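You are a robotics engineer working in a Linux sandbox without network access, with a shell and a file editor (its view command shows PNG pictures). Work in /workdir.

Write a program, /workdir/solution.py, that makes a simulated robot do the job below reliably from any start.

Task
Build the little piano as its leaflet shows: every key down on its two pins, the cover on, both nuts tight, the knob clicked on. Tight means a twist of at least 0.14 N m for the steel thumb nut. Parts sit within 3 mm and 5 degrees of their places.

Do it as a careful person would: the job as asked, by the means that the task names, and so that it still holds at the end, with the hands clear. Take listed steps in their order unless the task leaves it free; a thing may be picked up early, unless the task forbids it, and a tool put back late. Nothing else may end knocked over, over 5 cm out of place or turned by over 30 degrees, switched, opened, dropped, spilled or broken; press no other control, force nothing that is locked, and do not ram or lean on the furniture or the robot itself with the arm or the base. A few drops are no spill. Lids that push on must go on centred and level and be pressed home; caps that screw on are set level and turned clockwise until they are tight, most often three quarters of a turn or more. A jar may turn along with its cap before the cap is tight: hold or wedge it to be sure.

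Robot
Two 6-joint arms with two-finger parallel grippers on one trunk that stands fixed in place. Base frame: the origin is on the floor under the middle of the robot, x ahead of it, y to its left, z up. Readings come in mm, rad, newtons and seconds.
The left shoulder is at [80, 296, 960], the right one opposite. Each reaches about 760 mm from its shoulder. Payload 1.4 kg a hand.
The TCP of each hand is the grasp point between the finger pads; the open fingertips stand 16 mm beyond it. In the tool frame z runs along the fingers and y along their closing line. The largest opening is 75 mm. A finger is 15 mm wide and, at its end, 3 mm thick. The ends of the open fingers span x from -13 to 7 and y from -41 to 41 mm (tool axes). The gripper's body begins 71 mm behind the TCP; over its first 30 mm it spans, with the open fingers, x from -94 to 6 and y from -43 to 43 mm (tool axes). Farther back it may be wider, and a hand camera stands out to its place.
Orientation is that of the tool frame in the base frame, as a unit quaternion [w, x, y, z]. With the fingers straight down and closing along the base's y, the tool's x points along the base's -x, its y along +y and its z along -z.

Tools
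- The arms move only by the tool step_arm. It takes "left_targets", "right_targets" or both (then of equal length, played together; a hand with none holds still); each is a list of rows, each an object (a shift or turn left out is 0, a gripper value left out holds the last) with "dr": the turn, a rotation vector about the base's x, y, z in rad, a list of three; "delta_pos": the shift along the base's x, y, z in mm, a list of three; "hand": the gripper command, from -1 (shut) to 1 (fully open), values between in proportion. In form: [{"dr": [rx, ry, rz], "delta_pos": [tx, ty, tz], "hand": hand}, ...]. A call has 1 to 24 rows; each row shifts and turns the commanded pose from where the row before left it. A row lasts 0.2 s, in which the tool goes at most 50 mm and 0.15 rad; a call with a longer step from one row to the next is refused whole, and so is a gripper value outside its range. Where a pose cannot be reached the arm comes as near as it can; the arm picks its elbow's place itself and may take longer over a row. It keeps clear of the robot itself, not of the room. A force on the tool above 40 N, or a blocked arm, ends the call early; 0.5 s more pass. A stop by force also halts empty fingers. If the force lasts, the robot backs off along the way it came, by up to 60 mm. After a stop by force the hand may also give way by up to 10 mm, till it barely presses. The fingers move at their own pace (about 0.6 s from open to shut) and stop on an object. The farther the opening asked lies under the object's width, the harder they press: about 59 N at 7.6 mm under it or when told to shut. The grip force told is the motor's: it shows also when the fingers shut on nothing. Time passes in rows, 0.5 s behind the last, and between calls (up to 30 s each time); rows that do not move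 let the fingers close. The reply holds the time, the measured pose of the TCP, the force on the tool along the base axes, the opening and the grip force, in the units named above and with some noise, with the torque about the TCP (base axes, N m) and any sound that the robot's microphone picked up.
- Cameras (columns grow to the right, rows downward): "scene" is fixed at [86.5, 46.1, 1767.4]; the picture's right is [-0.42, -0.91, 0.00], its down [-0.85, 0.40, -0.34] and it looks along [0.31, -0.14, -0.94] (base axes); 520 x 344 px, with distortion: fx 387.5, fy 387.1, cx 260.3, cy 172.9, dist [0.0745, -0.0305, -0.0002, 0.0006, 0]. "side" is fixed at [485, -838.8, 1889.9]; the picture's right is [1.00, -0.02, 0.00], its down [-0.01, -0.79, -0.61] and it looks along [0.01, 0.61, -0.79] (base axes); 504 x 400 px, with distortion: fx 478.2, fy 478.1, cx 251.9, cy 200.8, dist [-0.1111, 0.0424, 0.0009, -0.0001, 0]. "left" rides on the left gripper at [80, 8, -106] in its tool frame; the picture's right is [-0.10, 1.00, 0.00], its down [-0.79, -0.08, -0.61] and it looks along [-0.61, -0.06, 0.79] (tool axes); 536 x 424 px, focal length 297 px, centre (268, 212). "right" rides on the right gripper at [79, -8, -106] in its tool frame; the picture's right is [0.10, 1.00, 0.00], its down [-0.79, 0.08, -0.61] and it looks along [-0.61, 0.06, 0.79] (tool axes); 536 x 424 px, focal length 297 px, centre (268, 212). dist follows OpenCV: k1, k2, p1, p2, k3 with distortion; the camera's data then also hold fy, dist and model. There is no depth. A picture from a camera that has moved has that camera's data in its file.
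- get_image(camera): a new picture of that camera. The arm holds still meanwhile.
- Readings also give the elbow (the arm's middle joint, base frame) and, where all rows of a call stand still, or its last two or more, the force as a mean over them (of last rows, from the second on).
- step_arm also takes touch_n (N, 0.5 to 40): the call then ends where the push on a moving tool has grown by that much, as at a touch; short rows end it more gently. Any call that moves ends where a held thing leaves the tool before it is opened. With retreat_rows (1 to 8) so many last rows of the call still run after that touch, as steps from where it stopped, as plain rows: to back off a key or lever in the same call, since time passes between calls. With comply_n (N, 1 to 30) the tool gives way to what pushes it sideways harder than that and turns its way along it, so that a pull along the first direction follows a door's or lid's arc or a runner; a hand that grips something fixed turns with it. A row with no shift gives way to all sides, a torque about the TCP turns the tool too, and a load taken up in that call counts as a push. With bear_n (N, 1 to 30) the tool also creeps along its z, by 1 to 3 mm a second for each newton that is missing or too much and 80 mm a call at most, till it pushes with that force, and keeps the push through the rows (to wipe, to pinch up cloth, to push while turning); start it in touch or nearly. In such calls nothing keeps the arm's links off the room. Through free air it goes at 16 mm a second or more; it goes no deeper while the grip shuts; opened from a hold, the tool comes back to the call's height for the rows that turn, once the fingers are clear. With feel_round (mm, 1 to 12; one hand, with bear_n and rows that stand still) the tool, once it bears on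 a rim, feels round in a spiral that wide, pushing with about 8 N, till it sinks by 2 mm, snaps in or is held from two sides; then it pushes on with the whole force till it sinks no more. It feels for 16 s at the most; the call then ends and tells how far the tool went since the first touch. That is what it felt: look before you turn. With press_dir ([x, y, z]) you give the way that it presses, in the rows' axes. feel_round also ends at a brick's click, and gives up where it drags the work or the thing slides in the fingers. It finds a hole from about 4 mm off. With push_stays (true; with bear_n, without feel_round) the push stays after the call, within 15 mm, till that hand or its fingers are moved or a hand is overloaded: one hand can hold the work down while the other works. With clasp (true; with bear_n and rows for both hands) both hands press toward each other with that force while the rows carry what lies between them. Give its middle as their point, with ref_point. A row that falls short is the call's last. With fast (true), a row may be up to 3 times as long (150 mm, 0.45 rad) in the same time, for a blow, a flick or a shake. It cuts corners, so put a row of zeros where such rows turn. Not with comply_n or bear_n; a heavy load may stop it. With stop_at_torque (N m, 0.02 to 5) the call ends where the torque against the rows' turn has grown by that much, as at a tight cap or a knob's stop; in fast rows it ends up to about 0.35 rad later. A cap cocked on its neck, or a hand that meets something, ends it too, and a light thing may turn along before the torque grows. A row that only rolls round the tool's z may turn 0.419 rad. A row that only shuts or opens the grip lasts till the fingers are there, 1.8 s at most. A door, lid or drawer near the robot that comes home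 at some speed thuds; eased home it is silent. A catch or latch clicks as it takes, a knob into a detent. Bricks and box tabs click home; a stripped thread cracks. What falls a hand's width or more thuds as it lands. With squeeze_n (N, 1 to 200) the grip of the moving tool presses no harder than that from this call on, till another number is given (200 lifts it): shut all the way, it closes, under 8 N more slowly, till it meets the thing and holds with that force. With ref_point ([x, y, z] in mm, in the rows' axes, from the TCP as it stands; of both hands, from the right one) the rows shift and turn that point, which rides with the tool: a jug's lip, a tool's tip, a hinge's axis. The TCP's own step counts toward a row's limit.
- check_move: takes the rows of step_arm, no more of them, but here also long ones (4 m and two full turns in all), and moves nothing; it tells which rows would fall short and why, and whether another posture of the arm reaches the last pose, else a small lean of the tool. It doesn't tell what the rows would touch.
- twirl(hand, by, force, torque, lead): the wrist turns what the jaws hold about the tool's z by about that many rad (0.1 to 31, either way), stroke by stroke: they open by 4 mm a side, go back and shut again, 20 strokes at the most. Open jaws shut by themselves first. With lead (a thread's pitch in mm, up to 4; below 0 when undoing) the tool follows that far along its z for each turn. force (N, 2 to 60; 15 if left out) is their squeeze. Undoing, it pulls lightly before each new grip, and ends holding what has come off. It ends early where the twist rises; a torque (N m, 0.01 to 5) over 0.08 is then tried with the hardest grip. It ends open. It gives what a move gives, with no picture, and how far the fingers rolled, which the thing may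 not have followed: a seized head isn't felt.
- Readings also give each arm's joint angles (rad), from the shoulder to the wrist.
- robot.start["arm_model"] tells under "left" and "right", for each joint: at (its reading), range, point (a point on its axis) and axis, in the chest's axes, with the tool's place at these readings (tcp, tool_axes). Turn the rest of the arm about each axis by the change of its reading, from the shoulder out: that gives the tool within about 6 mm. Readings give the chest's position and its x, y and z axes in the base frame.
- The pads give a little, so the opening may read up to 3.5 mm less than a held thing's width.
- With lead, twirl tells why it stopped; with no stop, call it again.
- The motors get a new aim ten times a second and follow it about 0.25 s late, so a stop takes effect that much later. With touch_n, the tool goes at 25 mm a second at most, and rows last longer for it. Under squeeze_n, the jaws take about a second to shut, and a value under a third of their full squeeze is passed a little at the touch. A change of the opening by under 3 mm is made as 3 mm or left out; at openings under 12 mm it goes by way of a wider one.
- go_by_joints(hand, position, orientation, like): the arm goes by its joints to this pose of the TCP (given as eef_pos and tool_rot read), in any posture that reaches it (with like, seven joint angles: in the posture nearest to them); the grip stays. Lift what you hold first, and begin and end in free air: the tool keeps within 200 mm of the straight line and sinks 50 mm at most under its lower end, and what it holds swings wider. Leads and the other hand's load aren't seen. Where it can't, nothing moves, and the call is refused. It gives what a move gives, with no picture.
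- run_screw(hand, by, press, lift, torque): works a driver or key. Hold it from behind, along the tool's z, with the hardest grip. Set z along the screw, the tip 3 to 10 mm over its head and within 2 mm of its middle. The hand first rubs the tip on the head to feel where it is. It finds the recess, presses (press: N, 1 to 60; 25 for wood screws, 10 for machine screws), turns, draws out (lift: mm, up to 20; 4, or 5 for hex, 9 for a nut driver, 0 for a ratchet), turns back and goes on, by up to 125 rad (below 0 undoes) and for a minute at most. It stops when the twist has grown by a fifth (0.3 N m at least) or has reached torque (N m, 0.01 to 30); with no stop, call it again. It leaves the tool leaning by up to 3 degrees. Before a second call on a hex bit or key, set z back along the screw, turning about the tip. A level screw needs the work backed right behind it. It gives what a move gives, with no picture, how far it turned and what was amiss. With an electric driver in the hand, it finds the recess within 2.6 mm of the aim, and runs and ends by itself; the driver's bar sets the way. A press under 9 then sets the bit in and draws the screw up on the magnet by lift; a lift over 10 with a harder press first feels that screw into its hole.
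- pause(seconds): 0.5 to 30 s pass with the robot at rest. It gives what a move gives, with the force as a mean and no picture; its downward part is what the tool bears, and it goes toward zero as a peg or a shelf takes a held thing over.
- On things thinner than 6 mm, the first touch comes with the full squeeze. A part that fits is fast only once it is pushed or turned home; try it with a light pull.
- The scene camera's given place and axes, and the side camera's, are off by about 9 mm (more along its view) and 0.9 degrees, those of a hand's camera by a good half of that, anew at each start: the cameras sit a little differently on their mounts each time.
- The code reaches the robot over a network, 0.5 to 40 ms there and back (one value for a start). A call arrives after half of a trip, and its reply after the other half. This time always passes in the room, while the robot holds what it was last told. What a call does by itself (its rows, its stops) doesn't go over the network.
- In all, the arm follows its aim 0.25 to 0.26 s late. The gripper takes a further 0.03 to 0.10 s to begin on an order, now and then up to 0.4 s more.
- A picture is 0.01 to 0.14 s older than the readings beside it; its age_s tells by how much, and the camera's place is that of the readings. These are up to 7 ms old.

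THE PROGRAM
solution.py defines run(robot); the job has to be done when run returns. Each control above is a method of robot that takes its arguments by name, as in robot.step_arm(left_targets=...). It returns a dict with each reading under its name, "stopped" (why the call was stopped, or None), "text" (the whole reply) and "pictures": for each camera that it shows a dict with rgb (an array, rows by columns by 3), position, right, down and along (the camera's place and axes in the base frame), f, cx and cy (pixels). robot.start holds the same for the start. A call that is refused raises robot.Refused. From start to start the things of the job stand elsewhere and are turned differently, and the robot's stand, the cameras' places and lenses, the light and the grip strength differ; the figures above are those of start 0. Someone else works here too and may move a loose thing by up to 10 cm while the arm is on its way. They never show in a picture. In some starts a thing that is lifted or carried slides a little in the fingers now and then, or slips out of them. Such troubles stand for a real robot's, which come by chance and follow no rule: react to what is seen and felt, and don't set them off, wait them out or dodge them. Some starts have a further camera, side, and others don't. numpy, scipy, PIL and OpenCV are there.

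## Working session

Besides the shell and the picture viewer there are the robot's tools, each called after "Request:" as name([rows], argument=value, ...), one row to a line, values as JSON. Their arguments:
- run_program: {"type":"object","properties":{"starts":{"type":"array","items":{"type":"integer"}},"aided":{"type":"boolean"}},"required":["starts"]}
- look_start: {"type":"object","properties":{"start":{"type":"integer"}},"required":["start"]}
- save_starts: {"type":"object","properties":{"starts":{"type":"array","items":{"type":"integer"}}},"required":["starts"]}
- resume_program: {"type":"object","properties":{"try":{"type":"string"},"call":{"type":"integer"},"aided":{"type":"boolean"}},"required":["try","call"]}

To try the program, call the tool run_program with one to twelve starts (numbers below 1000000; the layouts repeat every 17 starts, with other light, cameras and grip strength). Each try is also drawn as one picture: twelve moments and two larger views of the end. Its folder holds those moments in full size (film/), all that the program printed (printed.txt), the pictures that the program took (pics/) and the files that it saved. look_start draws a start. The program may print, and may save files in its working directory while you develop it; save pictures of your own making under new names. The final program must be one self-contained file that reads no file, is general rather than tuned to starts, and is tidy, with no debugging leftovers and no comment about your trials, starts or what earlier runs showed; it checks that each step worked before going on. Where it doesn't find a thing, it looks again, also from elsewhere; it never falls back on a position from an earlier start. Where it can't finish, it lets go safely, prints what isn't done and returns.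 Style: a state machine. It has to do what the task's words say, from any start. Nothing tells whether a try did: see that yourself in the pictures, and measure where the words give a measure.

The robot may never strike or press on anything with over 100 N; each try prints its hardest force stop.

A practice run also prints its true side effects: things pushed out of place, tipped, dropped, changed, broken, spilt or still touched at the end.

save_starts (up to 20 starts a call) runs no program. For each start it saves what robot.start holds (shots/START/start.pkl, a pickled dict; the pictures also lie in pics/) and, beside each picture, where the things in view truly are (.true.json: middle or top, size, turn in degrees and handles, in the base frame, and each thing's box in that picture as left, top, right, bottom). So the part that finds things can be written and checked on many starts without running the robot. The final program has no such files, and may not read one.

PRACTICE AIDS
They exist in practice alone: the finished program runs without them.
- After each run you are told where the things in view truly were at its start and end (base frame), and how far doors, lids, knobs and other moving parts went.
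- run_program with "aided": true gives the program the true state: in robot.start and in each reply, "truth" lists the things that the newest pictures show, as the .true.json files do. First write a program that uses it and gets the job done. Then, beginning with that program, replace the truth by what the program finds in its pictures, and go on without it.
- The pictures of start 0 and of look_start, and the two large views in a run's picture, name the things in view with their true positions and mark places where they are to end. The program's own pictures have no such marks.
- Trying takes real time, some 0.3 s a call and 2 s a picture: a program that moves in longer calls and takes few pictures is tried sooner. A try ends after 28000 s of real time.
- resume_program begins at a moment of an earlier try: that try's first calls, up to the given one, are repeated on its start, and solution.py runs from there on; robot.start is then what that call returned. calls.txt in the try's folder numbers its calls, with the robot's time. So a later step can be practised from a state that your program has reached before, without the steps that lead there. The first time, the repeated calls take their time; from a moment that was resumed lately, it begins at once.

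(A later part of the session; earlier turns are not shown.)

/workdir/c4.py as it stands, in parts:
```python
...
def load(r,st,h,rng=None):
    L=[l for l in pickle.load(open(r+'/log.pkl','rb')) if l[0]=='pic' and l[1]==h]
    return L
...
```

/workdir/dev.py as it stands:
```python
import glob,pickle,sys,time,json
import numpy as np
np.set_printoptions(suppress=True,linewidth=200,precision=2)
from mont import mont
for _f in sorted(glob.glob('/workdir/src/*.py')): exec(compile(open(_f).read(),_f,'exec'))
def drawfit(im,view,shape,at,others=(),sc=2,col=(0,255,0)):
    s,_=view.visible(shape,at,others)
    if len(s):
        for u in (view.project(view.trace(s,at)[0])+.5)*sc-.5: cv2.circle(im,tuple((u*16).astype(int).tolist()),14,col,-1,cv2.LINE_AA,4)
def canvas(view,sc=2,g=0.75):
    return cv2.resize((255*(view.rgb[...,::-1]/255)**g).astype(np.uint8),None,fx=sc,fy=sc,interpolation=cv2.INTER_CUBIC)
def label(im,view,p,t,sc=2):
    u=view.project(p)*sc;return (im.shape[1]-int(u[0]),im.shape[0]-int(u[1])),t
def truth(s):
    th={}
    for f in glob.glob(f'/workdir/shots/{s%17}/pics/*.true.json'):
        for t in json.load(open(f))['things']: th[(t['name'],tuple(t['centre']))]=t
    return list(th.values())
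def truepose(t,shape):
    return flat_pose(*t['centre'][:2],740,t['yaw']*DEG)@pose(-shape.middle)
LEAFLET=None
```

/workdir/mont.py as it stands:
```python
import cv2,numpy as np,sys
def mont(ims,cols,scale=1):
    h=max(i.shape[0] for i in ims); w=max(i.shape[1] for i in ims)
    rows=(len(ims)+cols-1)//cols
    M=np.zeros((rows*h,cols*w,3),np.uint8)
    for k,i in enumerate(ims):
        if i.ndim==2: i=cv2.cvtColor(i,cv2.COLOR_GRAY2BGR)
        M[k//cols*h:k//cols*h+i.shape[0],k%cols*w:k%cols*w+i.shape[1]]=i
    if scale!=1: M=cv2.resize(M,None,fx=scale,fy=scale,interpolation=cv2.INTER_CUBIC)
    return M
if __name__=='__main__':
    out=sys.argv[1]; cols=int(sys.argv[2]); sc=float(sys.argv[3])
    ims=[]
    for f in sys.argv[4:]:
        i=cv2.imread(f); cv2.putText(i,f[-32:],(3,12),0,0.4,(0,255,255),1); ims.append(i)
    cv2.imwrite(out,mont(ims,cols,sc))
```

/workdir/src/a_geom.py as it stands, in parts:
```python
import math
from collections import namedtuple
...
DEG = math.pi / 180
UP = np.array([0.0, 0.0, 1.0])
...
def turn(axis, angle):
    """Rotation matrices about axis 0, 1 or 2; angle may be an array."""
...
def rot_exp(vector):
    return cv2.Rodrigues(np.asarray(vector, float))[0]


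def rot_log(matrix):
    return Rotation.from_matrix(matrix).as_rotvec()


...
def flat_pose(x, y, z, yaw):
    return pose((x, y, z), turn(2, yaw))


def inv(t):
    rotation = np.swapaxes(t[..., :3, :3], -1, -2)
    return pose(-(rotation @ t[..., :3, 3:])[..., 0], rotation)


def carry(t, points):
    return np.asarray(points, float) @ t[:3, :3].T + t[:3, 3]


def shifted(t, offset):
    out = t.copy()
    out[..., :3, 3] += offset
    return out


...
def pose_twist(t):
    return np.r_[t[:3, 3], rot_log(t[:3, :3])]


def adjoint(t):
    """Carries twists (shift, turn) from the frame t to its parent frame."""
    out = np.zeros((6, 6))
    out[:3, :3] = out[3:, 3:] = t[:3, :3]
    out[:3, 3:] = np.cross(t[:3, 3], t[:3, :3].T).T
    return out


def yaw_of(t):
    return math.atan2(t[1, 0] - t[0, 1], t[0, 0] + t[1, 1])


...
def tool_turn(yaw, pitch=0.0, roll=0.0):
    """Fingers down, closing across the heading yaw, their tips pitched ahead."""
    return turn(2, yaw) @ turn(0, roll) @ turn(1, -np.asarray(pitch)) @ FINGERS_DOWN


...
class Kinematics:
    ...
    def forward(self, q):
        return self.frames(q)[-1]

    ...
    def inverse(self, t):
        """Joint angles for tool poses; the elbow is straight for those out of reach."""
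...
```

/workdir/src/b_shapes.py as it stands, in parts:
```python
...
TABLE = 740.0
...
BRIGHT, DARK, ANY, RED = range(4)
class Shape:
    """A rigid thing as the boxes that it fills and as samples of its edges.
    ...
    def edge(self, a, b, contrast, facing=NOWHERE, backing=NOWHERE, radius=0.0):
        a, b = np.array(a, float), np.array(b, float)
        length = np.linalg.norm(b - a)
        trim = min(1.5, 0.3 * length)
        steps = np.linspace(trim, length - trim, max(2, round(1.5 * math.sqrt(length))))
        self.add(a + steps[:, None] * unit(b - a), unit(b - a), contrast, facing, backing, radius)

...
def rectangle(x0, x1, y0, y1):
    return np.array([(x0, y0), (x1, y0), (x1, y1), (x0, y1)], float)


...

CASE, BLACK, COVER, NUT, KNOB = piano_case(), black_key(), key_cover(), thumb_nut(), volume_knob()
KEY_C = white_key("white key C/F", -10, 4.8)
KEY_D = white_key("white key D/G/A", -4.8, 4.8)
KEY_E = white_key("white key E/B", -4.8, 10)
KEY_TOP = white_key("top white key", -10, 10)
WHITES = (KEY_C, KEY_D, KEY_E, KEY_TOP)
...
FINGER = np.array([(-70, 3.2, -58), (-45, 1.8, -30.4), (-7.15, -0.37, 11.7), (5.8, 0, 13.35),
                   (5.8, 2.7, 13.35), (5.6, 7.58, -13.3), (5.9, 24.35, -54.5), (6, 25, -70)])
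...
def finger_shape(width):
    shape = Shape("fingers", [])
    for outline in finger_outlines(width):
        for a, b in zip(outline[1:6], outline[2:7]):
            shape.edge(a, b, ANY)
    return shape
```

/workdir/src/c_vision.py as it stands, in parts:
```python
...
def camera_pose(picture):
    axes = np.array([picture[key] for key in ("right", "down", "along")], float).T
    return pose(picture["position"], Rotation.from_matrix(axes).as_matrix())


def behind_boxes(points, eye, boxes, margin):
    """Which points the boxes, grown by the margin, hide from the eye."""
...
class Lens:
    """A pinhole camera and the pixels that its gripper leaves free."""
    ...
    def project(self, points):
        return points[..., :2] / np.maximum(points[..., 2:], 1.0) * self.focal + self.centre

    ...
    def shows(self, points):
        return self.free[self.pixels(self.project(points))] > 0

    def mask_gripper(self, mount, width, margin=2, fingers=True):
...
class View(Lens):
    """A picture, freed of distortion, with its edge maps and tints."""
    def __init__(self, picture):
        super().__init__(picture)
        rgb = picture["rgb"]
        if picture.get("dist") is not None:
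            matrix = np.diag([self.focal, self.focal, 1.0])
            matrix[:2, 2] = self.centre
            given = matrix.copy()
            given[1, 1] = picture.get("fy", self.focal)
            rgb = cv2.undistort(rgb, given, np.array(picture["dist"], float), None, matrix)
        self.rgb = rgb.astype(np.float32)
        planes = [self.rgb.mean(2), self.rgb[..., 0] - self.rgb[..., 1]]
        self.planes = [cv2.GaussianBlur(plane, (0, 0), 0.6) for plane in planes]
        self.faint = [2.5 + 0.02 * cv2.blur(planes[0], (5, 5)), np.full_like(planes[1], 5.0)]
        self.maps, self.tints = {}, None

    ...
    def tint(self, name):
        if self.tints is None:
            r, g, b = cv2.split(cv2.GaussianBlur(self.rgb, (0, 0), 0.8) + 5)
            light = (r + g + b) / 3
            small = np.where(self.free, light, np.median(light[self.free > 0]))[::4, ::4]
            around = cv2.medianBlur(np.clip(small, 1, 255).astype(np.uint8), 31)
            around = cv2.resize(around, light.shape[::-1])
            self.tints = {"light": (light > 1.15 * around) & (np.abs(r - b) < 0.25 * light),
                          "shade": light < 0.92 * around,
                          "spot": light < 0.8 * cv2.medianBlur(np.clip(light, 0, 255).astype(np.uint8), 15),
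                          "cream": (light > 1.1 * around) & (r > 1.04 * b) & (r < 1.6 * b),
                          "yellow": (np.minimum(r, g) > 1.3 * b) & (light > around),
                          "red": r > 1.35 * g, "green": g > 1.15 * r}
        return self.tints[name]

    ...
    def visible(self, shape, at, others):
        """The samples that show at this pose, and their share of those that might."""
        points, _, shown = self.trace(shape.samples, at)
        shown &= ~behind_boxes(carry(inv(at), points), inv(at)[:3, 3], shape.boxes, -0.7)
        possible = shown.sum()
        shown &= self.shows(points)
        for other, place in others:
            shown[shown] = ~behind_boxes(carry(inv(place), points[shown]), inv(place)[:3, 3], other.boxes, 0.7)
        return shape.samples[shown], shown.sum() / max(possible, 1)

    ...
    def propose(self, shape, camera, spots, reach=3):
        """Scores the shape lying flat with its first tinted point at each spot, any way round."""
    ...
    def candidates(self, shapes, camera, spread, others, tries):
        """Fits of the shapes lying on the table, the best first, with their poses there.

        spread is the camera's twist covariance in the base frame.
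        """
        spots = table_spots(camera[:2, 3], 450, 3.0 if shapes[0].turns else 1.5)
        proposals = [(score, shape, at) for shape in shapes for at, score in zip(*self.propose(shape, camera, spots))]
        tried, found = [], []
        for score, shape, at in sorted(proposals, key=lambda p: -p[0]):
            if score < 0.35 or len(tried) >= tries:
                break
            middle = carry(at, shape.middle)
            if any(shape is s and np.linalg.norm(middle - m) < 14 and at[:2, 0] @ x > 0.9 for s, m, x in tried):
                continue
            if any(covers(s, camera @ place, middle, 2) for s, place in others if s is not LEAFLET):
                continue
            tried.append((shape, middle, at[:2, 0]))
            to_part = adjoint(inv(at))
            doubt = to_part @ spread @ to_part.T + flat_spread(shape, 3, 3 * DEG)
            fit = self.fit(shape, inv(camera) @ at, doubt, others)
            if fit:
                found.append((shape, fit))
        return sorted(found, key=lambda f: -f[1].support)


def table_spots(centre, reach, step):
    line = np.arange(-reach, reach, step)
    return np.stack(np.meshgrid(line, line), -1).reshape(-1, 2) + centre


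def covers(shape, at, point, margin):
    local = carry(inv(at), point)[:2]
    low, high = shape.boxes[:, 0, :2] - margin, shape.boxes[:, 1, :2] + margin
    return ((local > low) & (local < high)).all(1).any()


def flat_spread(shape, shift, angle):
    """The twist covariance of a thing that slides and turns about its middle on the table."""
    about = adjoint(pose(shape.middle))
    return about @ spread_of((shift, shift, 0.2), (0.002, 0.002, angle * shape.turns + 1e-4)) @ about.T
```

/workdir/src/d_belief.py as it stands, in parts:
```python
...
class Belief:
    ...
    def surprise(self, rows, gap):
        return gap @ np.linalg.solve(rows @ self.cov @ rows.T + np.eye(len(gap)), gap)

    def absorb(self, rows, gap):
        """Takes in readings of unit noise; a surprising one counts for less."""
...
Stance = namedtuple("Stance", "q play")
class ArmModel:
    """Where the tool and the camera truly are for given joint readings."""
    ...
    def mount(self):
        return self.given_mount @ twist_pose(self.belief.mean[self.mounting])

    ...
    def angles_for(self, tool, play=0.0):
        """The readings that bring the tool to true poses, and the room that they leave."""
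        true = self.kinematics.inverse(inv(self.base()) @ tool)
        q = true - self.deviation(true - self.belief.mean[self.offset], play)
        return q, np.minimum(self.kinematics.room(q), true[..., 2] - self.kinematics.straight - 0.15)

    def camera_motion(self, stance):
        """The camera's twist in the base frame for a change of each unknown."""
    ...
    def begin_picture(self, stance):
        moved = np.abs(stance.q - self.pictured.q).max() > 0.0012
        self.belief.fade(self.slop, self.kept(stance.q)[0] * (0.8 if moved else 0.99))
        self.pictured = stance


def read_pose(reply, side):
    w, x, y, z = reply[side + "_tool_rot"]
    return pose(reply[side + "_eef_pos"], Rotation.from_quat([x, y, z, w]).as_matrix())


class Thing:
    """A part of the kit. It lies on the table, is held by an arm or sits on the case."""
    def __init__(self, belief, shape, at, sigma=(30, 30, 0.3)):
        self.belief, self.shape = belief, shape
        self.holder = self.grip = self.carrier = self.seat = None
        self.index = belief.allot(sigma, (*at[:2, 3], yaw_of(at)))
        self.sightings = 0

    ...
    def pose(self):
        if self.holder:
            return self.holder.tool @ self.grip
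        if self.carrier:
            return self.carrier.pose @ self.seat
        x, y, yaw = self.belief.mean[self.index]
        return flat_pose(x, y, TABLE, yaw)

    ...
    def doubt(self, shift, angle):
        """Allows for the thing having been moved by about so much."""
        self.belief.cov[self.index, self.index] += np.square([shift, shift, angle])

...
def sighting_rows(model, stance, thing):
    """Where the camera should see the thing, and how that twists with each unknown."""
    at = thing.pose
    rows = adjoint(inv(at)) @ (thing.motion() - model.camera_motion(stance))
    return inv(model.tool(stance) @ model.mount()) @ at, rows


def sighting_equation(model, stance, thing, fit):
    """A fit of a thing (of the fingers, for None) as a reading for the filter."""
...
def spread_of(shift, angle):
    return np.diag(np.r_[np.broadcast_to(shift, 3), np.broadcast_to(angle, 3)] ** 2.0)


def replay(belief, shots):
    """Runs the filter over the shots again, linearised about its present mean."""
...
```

View /workdir/v/a.png

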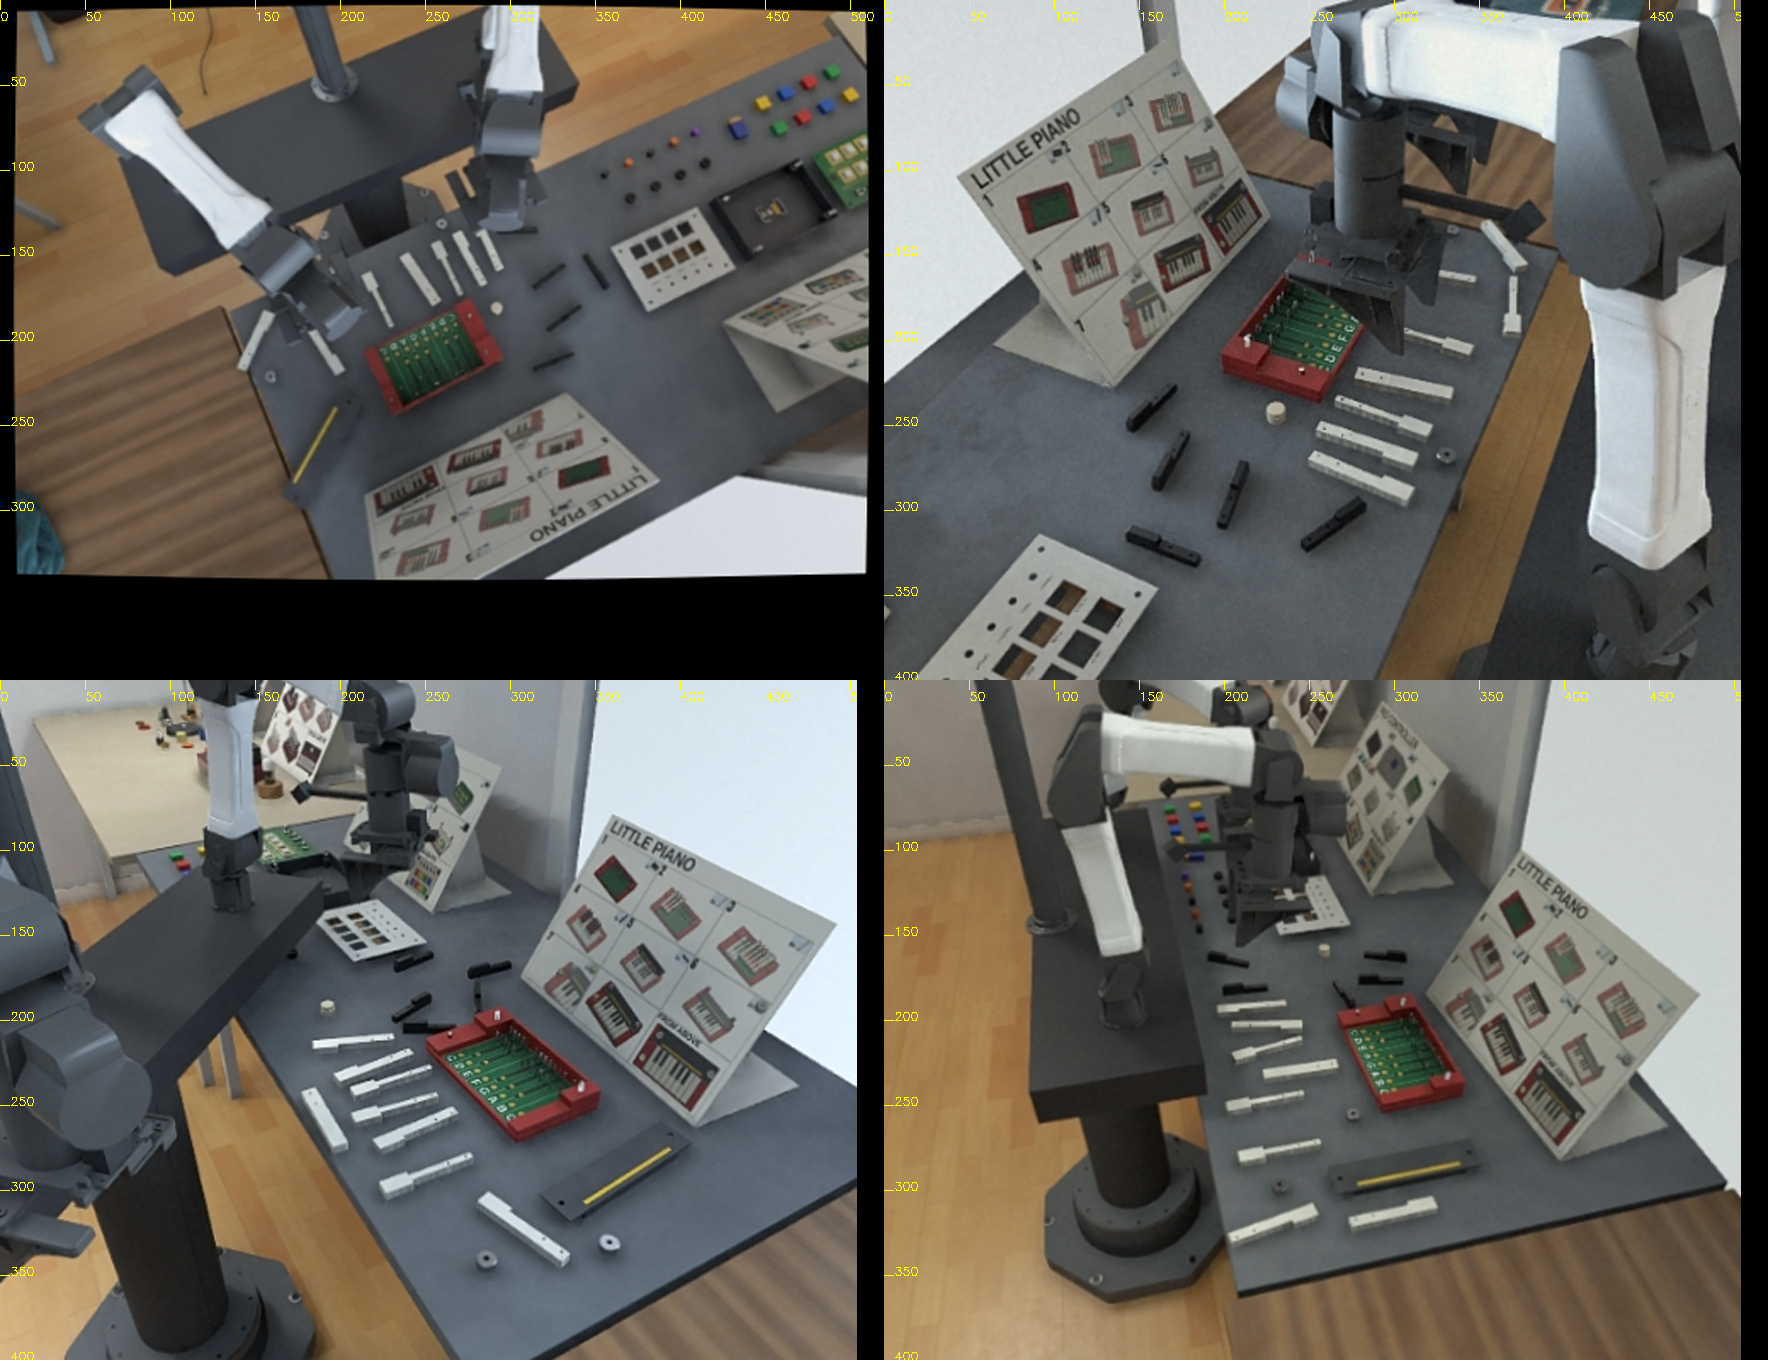

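```bash
cd /workdir && cat > t9.py <<'E'
from dev import *
from scipy.optimize import least_squares
for s,uv in((3,[(359.4,79.4),(492.4,143.5),(408.8,262.4),(306.5,175.9)]),(1,[(42.9,104),(172.4,24.1),(227,127),(135.3,228)]),(16,[(375,100),(480,185),(398,282),(319,184)])):
    p=pickle.load(open(f'shots/{s}/start.pkl','rb'))['pictures']['side'];v=View(p);C=camera_pose(p)
    P,_=v.propose(CASE,C,table_spots((500,0),500,6),2);f=v.fit(CASE,inv(C)@P[0],spread_of((8,8,5),(.01,.01,.08)));T=C@f.pose;C=shifted(C,(0,0,740-T[2,3]))
    def res(x):
        w,l,a=x[3:];X=np.array([(-w/2,l*np.cos(a),l*np.sin(a)),(w/2,l*np.cos(a),l*np.sin(a)),(w/2,0,0),(-w/2,0,0)])
        return (v.project(carry(inv(C)@flat_pose(x[0],x[1],742,x[2]),X))-np.array(uv)+.5).ravel()
    r=least_squares(res,[650,0,-1,420,300,1]);print(s,r.x*[1,1,57.3,1,1,57.3],np.abs(r.fun).max())
E
python t9.py
```

```text
3 [672.37 227.4  -46.21 413.92 299.26  59.7 ] 0.6153862862827282Traceback (most recent call last):
  File "/workdir/t9.py", line 5, in <module>
    P,_=v.propose(CASE,C,table_spots((500,0),500,6),2);f=v.fit(CASE,inv(C)@P[0],spread_of((8,8,5),(.01,.01,.08)));T=C@f.pose;C=shifted(C,(0,0,740-T[2,3]))
                                                                           ~^^^
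IndexError: index 0 is out of bounds for axis 0 with size 0
```

```bash
cd /workdir && sed -i '/^LEAFLET=None/d' dev.py && python - <<'E'
s=open('src/b_shapes.py').read()
s=s.replace('''CASE, BLACK, COVER''','''def leaflet():
    """The sheet leans back from its foot; its box is given in the frame LEAN."""
    corners = carry(LEAN, np.c_[rectangle(-210, 210, 0, 297), np.zeros(4)])
    shape = Shape("leaflet", [(-215, -5, -170, 215, 302, 4)],
                  [("pale", carry(LEAN, (x, y, 0))) for x, y in ((-70, 95), (-195, 25), (-195, 150), (70, 150))])
    for a, b in zip(corners, np.roll(corners, -1, 0)):
        shape.edge(a, b, BRIGHT, LEAN[:3, 2])
    return shape


LEAN = pose((0, 0, 2), turn(0, 60 * DEG))
LEAFLET = leaflet()
CASE, BLACK, COVER''')
open('src/b_shapes.py','w').write(s)
s=open('src/c_vision.py').read()
s=s.replace('''            rgb = cv2.undistort(rgb, given, np.array(picture["dist"], float), None, matrix)
''','''            source = cv2.initUndistortRectifyMap(given, np.array(picture["dist"], float), None, matrix,
                                                 rgb.shape[1::-1], cv2.CV_32FC1)
            rgb = cv2.remap(rgb, *source, cv2.INTER_CUBIC)
            self.free = self.free & cv2.remap(self.free, *source, cv2.INTER_NEAREST)
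''')
s=s.replace('''                          "red": r > 1.35''','''                          "pale": cv2.blur(light, (7, 7)) > 0.85 * np.median(small),
                          "red": r > 1.35''')
s=s.replace('''        shown &= ~behind_boxes(carry(inv(at), points), inv(at)[:3, 3], shape.boxes, -0.7)
''','''        if shape is not LEAFLET:
            shown &= ~behind_boxes(carry(inv(at), points), inv(at)[:3, 3], shape.boxes, -0.7)
''')
s=s.replace('''for s, place in others if s is not LEAFLET):''','''for s, place in others):''')
s=s.replace('''    local = carry(inv(at), point)[:2]
    low, high = shape.boxes[:, 0, :2] - margin, shape.boxes[:, 1, :2] + margin
''','''    local = carry(inv(at), point + UP)
    low, high = shape.boxes[:, 0] - margin, shape.boxes[:, 1] + margin
''')
open('src/c_vision.py','w').write(s)
E
cat > src/e_arm.py <<'E'


# --------------------------------------------------------------------------
# An arm: true poses in, rows for step_arm out
# --------------------------------------------------------------------------
OPEN = 75.0
ROW_SHIFT, ROW_TURN = 45.0, 0.14


def tool_spheres(width):
    """Centres and radii that fill the fingers, the gripper's body and the camera."""
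    spheres = []
    for z, count in ((14, 3), (9, 4), (3, 5), (-5, 5), (-15, 5), (-32, 4), (-55, 3)):
        thickness = np.interp(-z, -FINGER[4:7, 2], FINGER[4:7, 1])
        for x in np.linspace(6, max(-7 - 0.9 * max(12 - z, 0), -80), count):
            spheres += [(x, side * (width / 2 + y), z, 0) for side in (1, -1) for y in (0, thickness)]
    spheres += [(x, y, -86, 16) for x in (-80, -44, -8) for y in (-34, 0, 34)]
    return np.array(spheres + [(-44, 0, -130, 38), (80, 0, -108, 22), (40, 0, -112, 12)], float)


class Arm:
    def __init__(self, robot, belief, side):
        self.robot, self.side = robot, side
        self.model = ArmModel(belief, robot.start, side)
        self.kinematics = self.model.kinematics
        self.lens = Lens(robot.start["pictures"][side])
        self.stance = Stance(self.kinematics.inverse(read_pose(robot.start, side)), np.zeros(6))
        self.read(robot.start)
        self.aim = self.stance.q
        self.held = None

    @property
    def tool(self):
        return self.model.tool(self.stance)

    @property
    def camera(self):
        return self.tool @ self.model.mount()

    def read(self, reply):
        q = self.kinematics.inverse(read_pose(reply, self.side))
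        self.stance = Stance(q, np.clip(self.stance.play + (q - self.stance.q) / (0.15 * DEG), -1, 1))
        self.width = reply[self.side + "_width"]
        self.force = np.array(reply.get(self.side + "_mean force", reply[self.side + "_wrist_force"]))
        self.torque = np.array(reply[self.side + "_wrist_torque"])
        self.reply = reply

    def spheres(self, tools, q, width):
        """The hand and the wrist as spheres in the base frame, for a stack of poses."""
        local = tool_spheres(width)
        hand = local[:, :3] @ np.swapaxes(tools[:, :3, :3], 1, 2) + tools[:, None, :3, 3]
        frames = self.kinematics.frames(q)
        wrist = [frames[3][:, :3, 3], frames[5][:, :3, 3], (frames[4] @ (45, 0, 0, 1))[:, :3]]
        return np.concatenate([hand, np.stack(wrist, 1)], 1), np.r_[local[:, 3], 50, 45, 42]

    def rows_through(self, angles):
        """Rows from the aim through the given joint angles, none of them too long."""
        rows, last = [], self.aim
        for q in angles:
            for count in itertools.count(1):
                poses = self.kinematics.forward(np.linspace(last, q, count + 1))
                steps = [(b[:3, 3] - a[:3, 3], rot_log(b[:3, :3] @ a[:3, :3].T)) for a, b in zip(poses, poses[1:])]
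                if all(np.linalg.norm(s) < ROW_SHIFT and np.linalg.norm(r) < ROW_TURN for s, r in steps):
                    break
            rows += [{"delta_pos": s.tolist(), "dr": r.tolist()} for s, r in steps]
            last = q
        return rows

    def play(self, angles, width=None, rest=0, **options):
        """Runs through joint angles, then rests for some rows; False if it was cut short."""
        rows = self.rows_through(angles) + [{"delta_pos": [0, 0, 0]} for _ in range(rest)]
        if width is not None:
            rows[0]["hand"] = float(np.clip(2 * width / OPEN - 1, -1, 1))
        for first in range(0, len(rows), 24):
            self.read(self.robot.step_arm(**{self.side + "_targets": rows[first:first + 24]}, **options))
            if self.reply["stopped"] or "short" in self.reply["text"] or "reach" in self.reply["text"]:
                self.aim = self.stance.q
                return False
        self.aim = angles[-1] if len(angles) else self.aim
        return True

    def set_width(self, width, **options):
        return self.play([], width, rest=2, **options)

    def line_to(self, goal, step, start=None):
        """Joint angles along the straight line to a true pose, about step mm apart."""
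        start = self.tool if start is None else start
        shift, spin = goal[:3, 3] - start[:3, 3], rot_log(goal[:3, :3] @ start[:3, :3].T)
        count = max(1, math.ceil((np.linalg.norm(shift) + 150 * np.linalg.norm(spin)) / step))
        shares = np.arange(1, count + 1) / count
        poses = pose(start[:3, 3] + shares[:, None] * shift, [rot_exp(s * spin) @ start[:3, :3] for s in shares])
        side = self.stance.play
        for _ in range(2):
            angles, _ = self.model.angles_for(poses, side)
            side = np.clip(self.stance.play + (angles - self.stance.q) / (0.3 * DEG), -1, 1)
        return list(angles)

    def move(self, goal, step=15.0, **options):
        return self.play(self.line_to(goal, step), **options)

    def rise(self, height, step=15.0, **options):
        return self.move(shifted(self.tool, height * UP), step, **options)

    def settle(self, goal, points, tolerance, tries=12):
        """Nudges the aim till points of the tool frame are within the tolerance (per axis) of the goal."""
        for _ in range(tries):
            if (np.abs(carry(self.tool, points) - carry(goal, points)) < tolerance).all():
                return True
            wanted = self.line_to(goal, 1000)[-1]
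            self.play([self.aim + 0.6 * (wanted - self.stance.q)], rest=1)
        return False
E
sed -i 's/^import math$/import itertools\nimport math/' src/a_geom.py
cat > src/f_world.py <<'E'


# --------------------------------------------------------------------------
# The bench: what is known of it, looking at it, and moving over it
# --------------------------------------------------------------------------
STOCK = {KEY_C: 2, KEY_D: 3, KEY_E: 2, KEY_TOP: 1, BLACK: 5, COVER: 1, NUT: 2, KNOB: 1}
TRAVEL_HEIGHT = TABLE + 100
# The robot's beam and column.
TRUNK = Shape("trunk", [(-120, -470, 830, 135, 470, 900), (-90, -90, 0, 90, 90, 900)])


class Trouble(Exception):
    """A step did not work."""


def box_distance(points, boxes):
    excess = np.maximum(boxes[:, 0] - points[..., None, :], points[..., None, :] - boxes[:, 1])
    return (np.linalg.norm(np.maximum(excess, 0), axis=-1) + np.minimum(excess.max(-1), 0)).min(-1)


def gaps_to(solids, centres, radii):
    """For each row of spheres, the least gap (up to 40 mm) to any of the solids."""
    gaps = np.full(len(centres), 40.0)
    for shape, at in solids:
        low, high = shape.boxes[:, 0].min(0), shape.boxes[:, 1].max(0)
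        local = carry(inv(at), centres)
        rows, columns = np.nonzero((np.abs(local - (low + high) / 2) - (high - low) / 2).max(-1) < radii + 40)
        np.minimum.at(gaps, rows, box_distance(local[rows, columns], shape.boxes) - radii[columns])
    return gaps


class Bench:
    def __init__(self, robot):
        self.robot, self.belief = robot, Belief()
        self.arms = [Arm(robot, self.belief, side) for side in ("left", "right")]
        self.case, self.parts, self.leaflets = None, [], []
        self.shots, self.rng = [], np.random.default_rng(0)

    @property
    def things(self):
        return [self.case] + self.parts

    def solids(self, without=()):
        return [(t.shape, t.pose) for t in self.things if t not in without]

    def fixtures(self):
        return [(TRUNK, np.eye(4))] + [(LEAFLET, at @ LEAN) for at in self.leaflets]

    def clearance(self, arm, tools, width, solids=()):
        """For true tool poses: joint room, the gap to the fixtures and the gap to the solids."""
        q, room = arm.model.angles_for(tools)
        wide, near = np.full(len(tools), -1.0), np.full(len(tools), -1.0)
        within = room > 0
        centres, radii = arm.spheres(tools[within], q[within], width)
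        over_table = (centres[..., 2] - radii - TABLE)[:, radii > 0].min(1)
        wide[within] = np.minimum(gaps_to(self.fixtures(), centres, radii), over_table)
        near[within] = gaps_to(solids, centres, radii)
        return room, wide, near

    # ---- moving ----------------------------------------------------------
    def park(self, arm):
        heading = 0.45 if arm.side == "left" else -0.45
        spot = arm.kinematics.base + turn(2, heading) @ (250, 0, 40)
        if np.linalg.norm(arm.tool[:3, 3] - spot) > 30:
            self.fly(arm, pose(spot, tool_turn(heading)))

    def travel(self, arm, goal, width=None):
        for other in self.arms:
            if other is not arm:
                self.park(other)
        self.fly(arm, goal, width)

    def lifted(self, arm, tool, height):
        """Joint angles straight over a pose, as near to the height as the arm reaches."""
        heights = np.linspace(0, max(height - tool[2, 3], 0), 6)
        q, room = arm.model.angles_for(np.array([shifted(tool, h * UP) for h in heights]))
        return q[:max(1, np.argmin(np.r_[np.minimum.accumulate(room[1:]) > 0.02, False]) + 1)]

    def fly(self, arm, goal, width=None):
        """Goes up, over to the goal by the clearest of a few routes, and down to it."""
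        up, down = self.lifted(arm, arm.tool, TRAVEL_HEIGHT), self.lifted(arm, goal, TRAVEL_HEIGHT)
        if np.linalg.norm(pose_twist(inv(arm.tool) @ goal) * [1, 1, 1, 150, 150, 150]) < 25:
            up, down = up[:1], down[:1]
        drawn_in = [self.drawn_in(arm, q) for q in (up[-1], down[-1])]
        best = None
        for k, via in enumerate(([], drawn_in[:1], drawn_in[1:], drawn_in)):
            route = self.route(arm, [up[-1]] + via + [down[-1]])
            tools = arm.model.tool(Stance(route, 0.0))
            room, wide, near = self.clearance(arm, tools, arm.width, self.solids([arm.held]))
            merit = min(min(wide.min(), near.min() + 10), 20) - 2 * k
            if best is None or merit > best[0]:
                best = merit, route
            if merit >= 20 - 2 * k:
                break
        path = list(up[2::2]) + list(best[1]) + list(down[::-1][1:])
        if not arm.play(path, width, rest=2):
            raise Trouble(f"the {arm.side} arm was stopped on its way")
        arm.aim = arm.aim + 0.25 * (arm.stance.q - arm.aim)

    @staticmethod
    def drawn_in(arm, q):
        home = arm.kinematics.inverse(pose(arm.kinematics.base + (340, 0, -20), tool_turn(0)))
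        return np.r_[np.clip(q[0], -1.0, 1.0), home[1:5], q[5]]

    @staticmethod
    def route(arm, stops):
        """Eased joint angles through the stops that never sag under the lower end."""
        path = [stops[0]]
        for a, b in zip(stops, stops[1:]):
            ends = arm.kinematics.forward(np.array([a, b]))
            count = math.ceil(max(np.linalg.norm(ends[0, :3, 3] - ends[1, :3, 3]) / 26, np.abs(b - a).max() / 0.09, 1))
            shares = np.linspace(0, 1, count + 1)[1:, None]
            q = a + shares ** 2 * (3 - 2 * shares) * (b - a)
            poses = arm.kinematics.forward(q)
            poses[:, 2, 3] = np.maximum(poses[:, 2, 3], ends[:, 2, 3].min())
            raised = arm.kinematics.inverse(poses)
            path += list(np.where(arm.kinematics.room(raised)[:, None] > 0, raised, q))
        return np.array(path)

    # ---- looking ---------------------------------------------------------
    def photograph(self, arm, fingers=True):
        reply = self.robot.get_image(camera=arm.side)
        arm.read(reply)
        arm.model.begin_picture(arm.stance)
        view = View(reply["pictures"][arm.side])
        view.mask_gripper(arm.model.mount(), arm.width, 2 if fingers else 8, fingers)
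        if self.shots is not None:
            self.shots.append((arm.model, arm.stance, []))
        return view

    def hiding(self, camera, without=()):
        return [(shape, inv(camera) @ at) for shape, at in self.solids(without) + self.fixtures()]

    def note(self, arm, thing, fit):
        self.belief.absorb(*sighting_equation(arm.model, arm.stance, thing, fit))
        if self.shots is not None:
            self.shots[-1][2].append((thing, fit))

    def sight(self, arm, view, thing, shift=0.7, angle=0.7 * DEG):
        """Fits a thing near where it is believed to be; None if it is hardly in view."""
        expected, rows = sighting_rows(arm.model, arm.stance, thing)
        others = self.hiding(arm.camera, [thing])
        if np.linalg.norm(carry(expected, thing.shape.middle)) > 420:
            return None
        if view.visible(thing.shape, expected, others)[1] < (0.12 if thing is self.case else 0.45):
            return None
        spread = 1.5 * rows @ self.belief.cov @ rows.T + flat_spread(thing.shape, shift, angle)
        return view.fit(thing.shape, expected, spread, others)

    def look(self, arm, view=None):
        """Takes a picture and updates all that lies in it; returns it and who was confirmed."""
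        view, seen = view or self.photograph(arm), []
        eye = arm.camera[:3, 3]
        for thing in sorted((t for t in self.things if t.loose),
                            key=lambda t: (t is not self.case, np.linalg.norm(t.middle - eye))):
            fit = self.sight(arm, view, thing)
            if fit and fit.support > (0.5 if thing is self.case else 0.62):
                if self.belief.surprise(*sighting_equation(arm.model, arm.stance, thing, fit)) > 30:
                    thing.doubt(1.0, 1.0 * DEG)
                self.note(arm, thing, fit)
                thing.sightings, thing.misses = thing.sightings + 1, 0
                seen.append(thing)
            elif fit and fit.seen > 0.7:
                thing.misses += 1
        return view, seen

    def discover(self, arm, view):
        """Adds the parts that lie in the picture and are not known yet."""
        motion = arm.model.camera_motion(arm.stance)
        spread = motion @ self.belief.cov @ motion.T
        for shapes, tries in ((WHITES, 28), ((BLACK,), 10), ((COVER,), 4), ((NUT,), 6), ((KNOB,), 4)):
            for shape, fit in view.candidates(shapes, arm.camera, spread, self.hiding(arm.camera), tries):
                at = arm.camera @ fit.pose
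                middle = carry(at, shape.middle)
                if fit.support < 0.68 or fit.seen < 0.8 or np.linalg.norm(middle - arm.camera[:3, 3]) > 400:
                    continue
                if not any(covers(s, place, p, 0) for s, place in self.solids()
                           for p in [middle] + [carry(at, point) * (1, 1, 0) + TABLE * UP for _, point in shape.tints]):
                    thing = Thing(self.belief, shape, at)
                    self.parts.append(thing)
                    self.note(arm, thing, fit)

    def find_in_scene(self):
        """Finds the case and the leaflet with a fixed camera."""
        for name in ("scene", "side"):
            if name not in self.robot.start["pictures"]:
                continue
            picture = self.robot.get_image(camera=name)["pictures"][name]
            view, camera = View(picture), camera_pose(picture)
            case = self.best_fit(view, camera, CASE, table_spots((450, 0), 550, 6))
            if case is not None:
                sheet = self.best_fit(view, camera, LEAFLET, table_spots(case[:2, 3], 420, 8))
                return case, sheet
        raise Trouble("the case is not in sight")

    @staticmethod
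    def best_fit(view, camera, shape, spots):
        poses, _ = view.propose(shape, camera, spots, 2)
        fits = [view.fit(shape, inv(camera) @ at, spread_of((8, 8, 5), (0.01, 0.01, 0.06))) for at in poses[:24:4]]
        fit = max((f for f in fits if f), key=lambda f: f.support * min(f.seen + 0.3, 1), default=None)
        if fit and fit.support > 0.45:
            at = camera @ fit.pose
            return flat_pose(*at[:2, 3], TABLE, yaw_of(at))

    def viewpoints(self, arm, around, heights, count=4000):
        """Clear, reachable poses at random around a point, with the camera's poses."""
        spots = np.c_[around[:2] + self.rng.uniform(-300, 300, (count, 2)), TABLE + self.rng.uniform(*heights, count)]
        heading = np.arctan2(*(spots - arm.kinematics.base)[:, 1::-1].T)
        yaw, pitch, roll = self.rng.uniform((-1.7, -0.6, -0.4), (1.7, 0.7, 0.4), (count, 3)).T
        tools = pose(spots, tool_turn(heading + yaw, pitch, roll))
        tools = tools[(arm.model.angles_for(tools)[1] > 0.15) & (np.abs(heading) < 1.35)][:700]
        tools = tools[self.clearance(arm, tools, OPEN)[1] > 39]
        return tools, tools @ arm.model.mount()

    @staticmethod
    def in_view(arm, cameras, points):
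        """For each camera, how finely (px per mm) it shows each point of the table; 0 if not."""
        local = (points - cameras[:, None, :3, 3]) @ cameras[:, :3, :3]
        distance = np.linalg.norm(local, axis=-1)
        steepness = (cameras[:, None, 2, 3] - points[:, 2]) / distance
        return arm.lens.shows(local) * steepness * arm.lens.focal / distance

    def calibrate(self, arm):
        """Learns the arm's true build from views of the case and of its own fingers."""
        model, belief = arm.model, self.belief
        arm.lens.mask_gripper(model.mount(), OPEN, 12)
        marks = carry(self.case.pose, [(x, y, 15) for x in np.linspace(-122, 108, 5) for y in (-6, 35, 80, 128)])
        good = 0
        for attempt in range(12):
            tools, cameras = self.viewpoints(arm, self.case.middle, (140, 220) if good < 2 else (100, 200))
            detail = self.in_view(arm, cameras, marks)
            order = np.argsort(-np.minimum(detail, 0.9 if good < 2 else 1.5).mean(1))[:8 if good < 2 else 70]
            self.travel(arm, max(tools[order], key=lambda t: self.news(arm, t)), OPEN)
            view = self.photograph(arm, fingers=False)
            to_tool = adjoint(model.mount())
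            spread = belief.cov[np.ix_(model.mounting, model.mounting)] + spread_of(1, 0.005)
            fit = view.fit(finger_shape(arm.width), inv(model.mount()), to_tool @ spread @ to_tool.T)
            if good < 4 and fit and fit.support > 0.6:
                self.note(arm, None, fit)
            view.mask_gripper(model.mount(), arm.width)
            good += self.case in self.look(arm, view)[1]
            replay(belief, self.shots)
            if good == 7:
                return
        if good < 4:
            raise Trouble(f"the {arm.side} camera does not make out the case")

    def news(self, arm, tool):
        """How uncertain the camera's place is at a pose, and so how much a picture there tells."""
        _, rows = sighting_rows(arm.model, Stance(arm.model.angles_for(tool)[0], np.zeros(6)), self.case)
        return np.linalg.slogdet(rows @ self.belief.cov @ rows.T + spread_of(0.3, 0.003))[1]
E
sed -i 's/        self.sightings = 0/        self.sightings = self.misses = 0/' src/d_belief.py
cat > t4.py <<'E'
from dev import *
for s in range(17):
    st=pickle.load(open(f'shots/{s}/start.pkl','rb'));p=st['pictures']['scene'];t0=time.time()
    v=View(p);C=camera_pose(p);T=Bench.best_fit(v,C,CASE,table_spots((450,0),550,6));Lf=Bench.best_fit(v,C,LEAFLET,table_spots(T[:2,3],420,8))
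    f=Lf is not None and v.fit(LEAFLET,inv(C)@Lf,spread_of(5,.01))
    print(s,None if Lf is None else (Lf[:2,3].round(),round(yaw_of(Lf)/DEG),round(f.support,2),round(f.seen,2)),round(time.time()-t0,2))
E
python t4.py
```

```text
0 (array([657., 208.]), 142, np.float64(0.82), np.float64(1.0)) 4.05
1 (array([682., -60.]), -90, np.float64(0.97), np.float64(0.82)) 3.26
2 (array([ 619., -292.]), -81, np.float64(0.98), np.float64(0.69)) 4.06
3 (array([694., 214.]), -49, np.float64(0.94), np.float64(0.68)) 5.95
4 (array([863.,  39.]), 139, np.float64(0.87), np.float64(1.0)) 4.62Traceback (most recent call last):
  File "/workdir/t4.py", line 4, in <module>
    v=View(p);C=camera_pose(p);T=Bench.best_fit(v,C,CASE,table_spots((450,0),550,6));Lf=Bench.best_fit(v,C,LEAFLET,table_spots(T[:2,3],420,8))
                                                                                                                               ~^^^^^^
TypeError: 'NoneType' object is not subscriptable
```

```bash
cd /workdir; ls; wc -l src/*.py
```

```text
P16.pkl
V16.pkl
a_geom.py
c1.py
c2.py
c3.py
c4.py
cal.pkl
casepar.pkl
det4.pkl
dev.py
efit.py
exp
fing.pkl
g1.py
g2.py
g3.py
g4.py
geo.py
kin.py
lay.py
lay2.py
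mont.py
pics
plot.py
rot.py
runs
s1.py
s2.py
s3.py
s4.py
s5.py
s6.py
s7.py
s8.py
s9.py
shots
solution.py
src
start0
t1.py
t2.py
t3.py
t4.py
t5.py
t6.py
t7.py
t8.py
t9.py
v
views4.pkl
xlib.py
  169 src/a_geom.py
  207 src/b_shapes.py
  288 src/c_vision.py
  197 src/d_belief.py
  111 src/e_arm.py
  251 src/f_world.py
 1223 total
```

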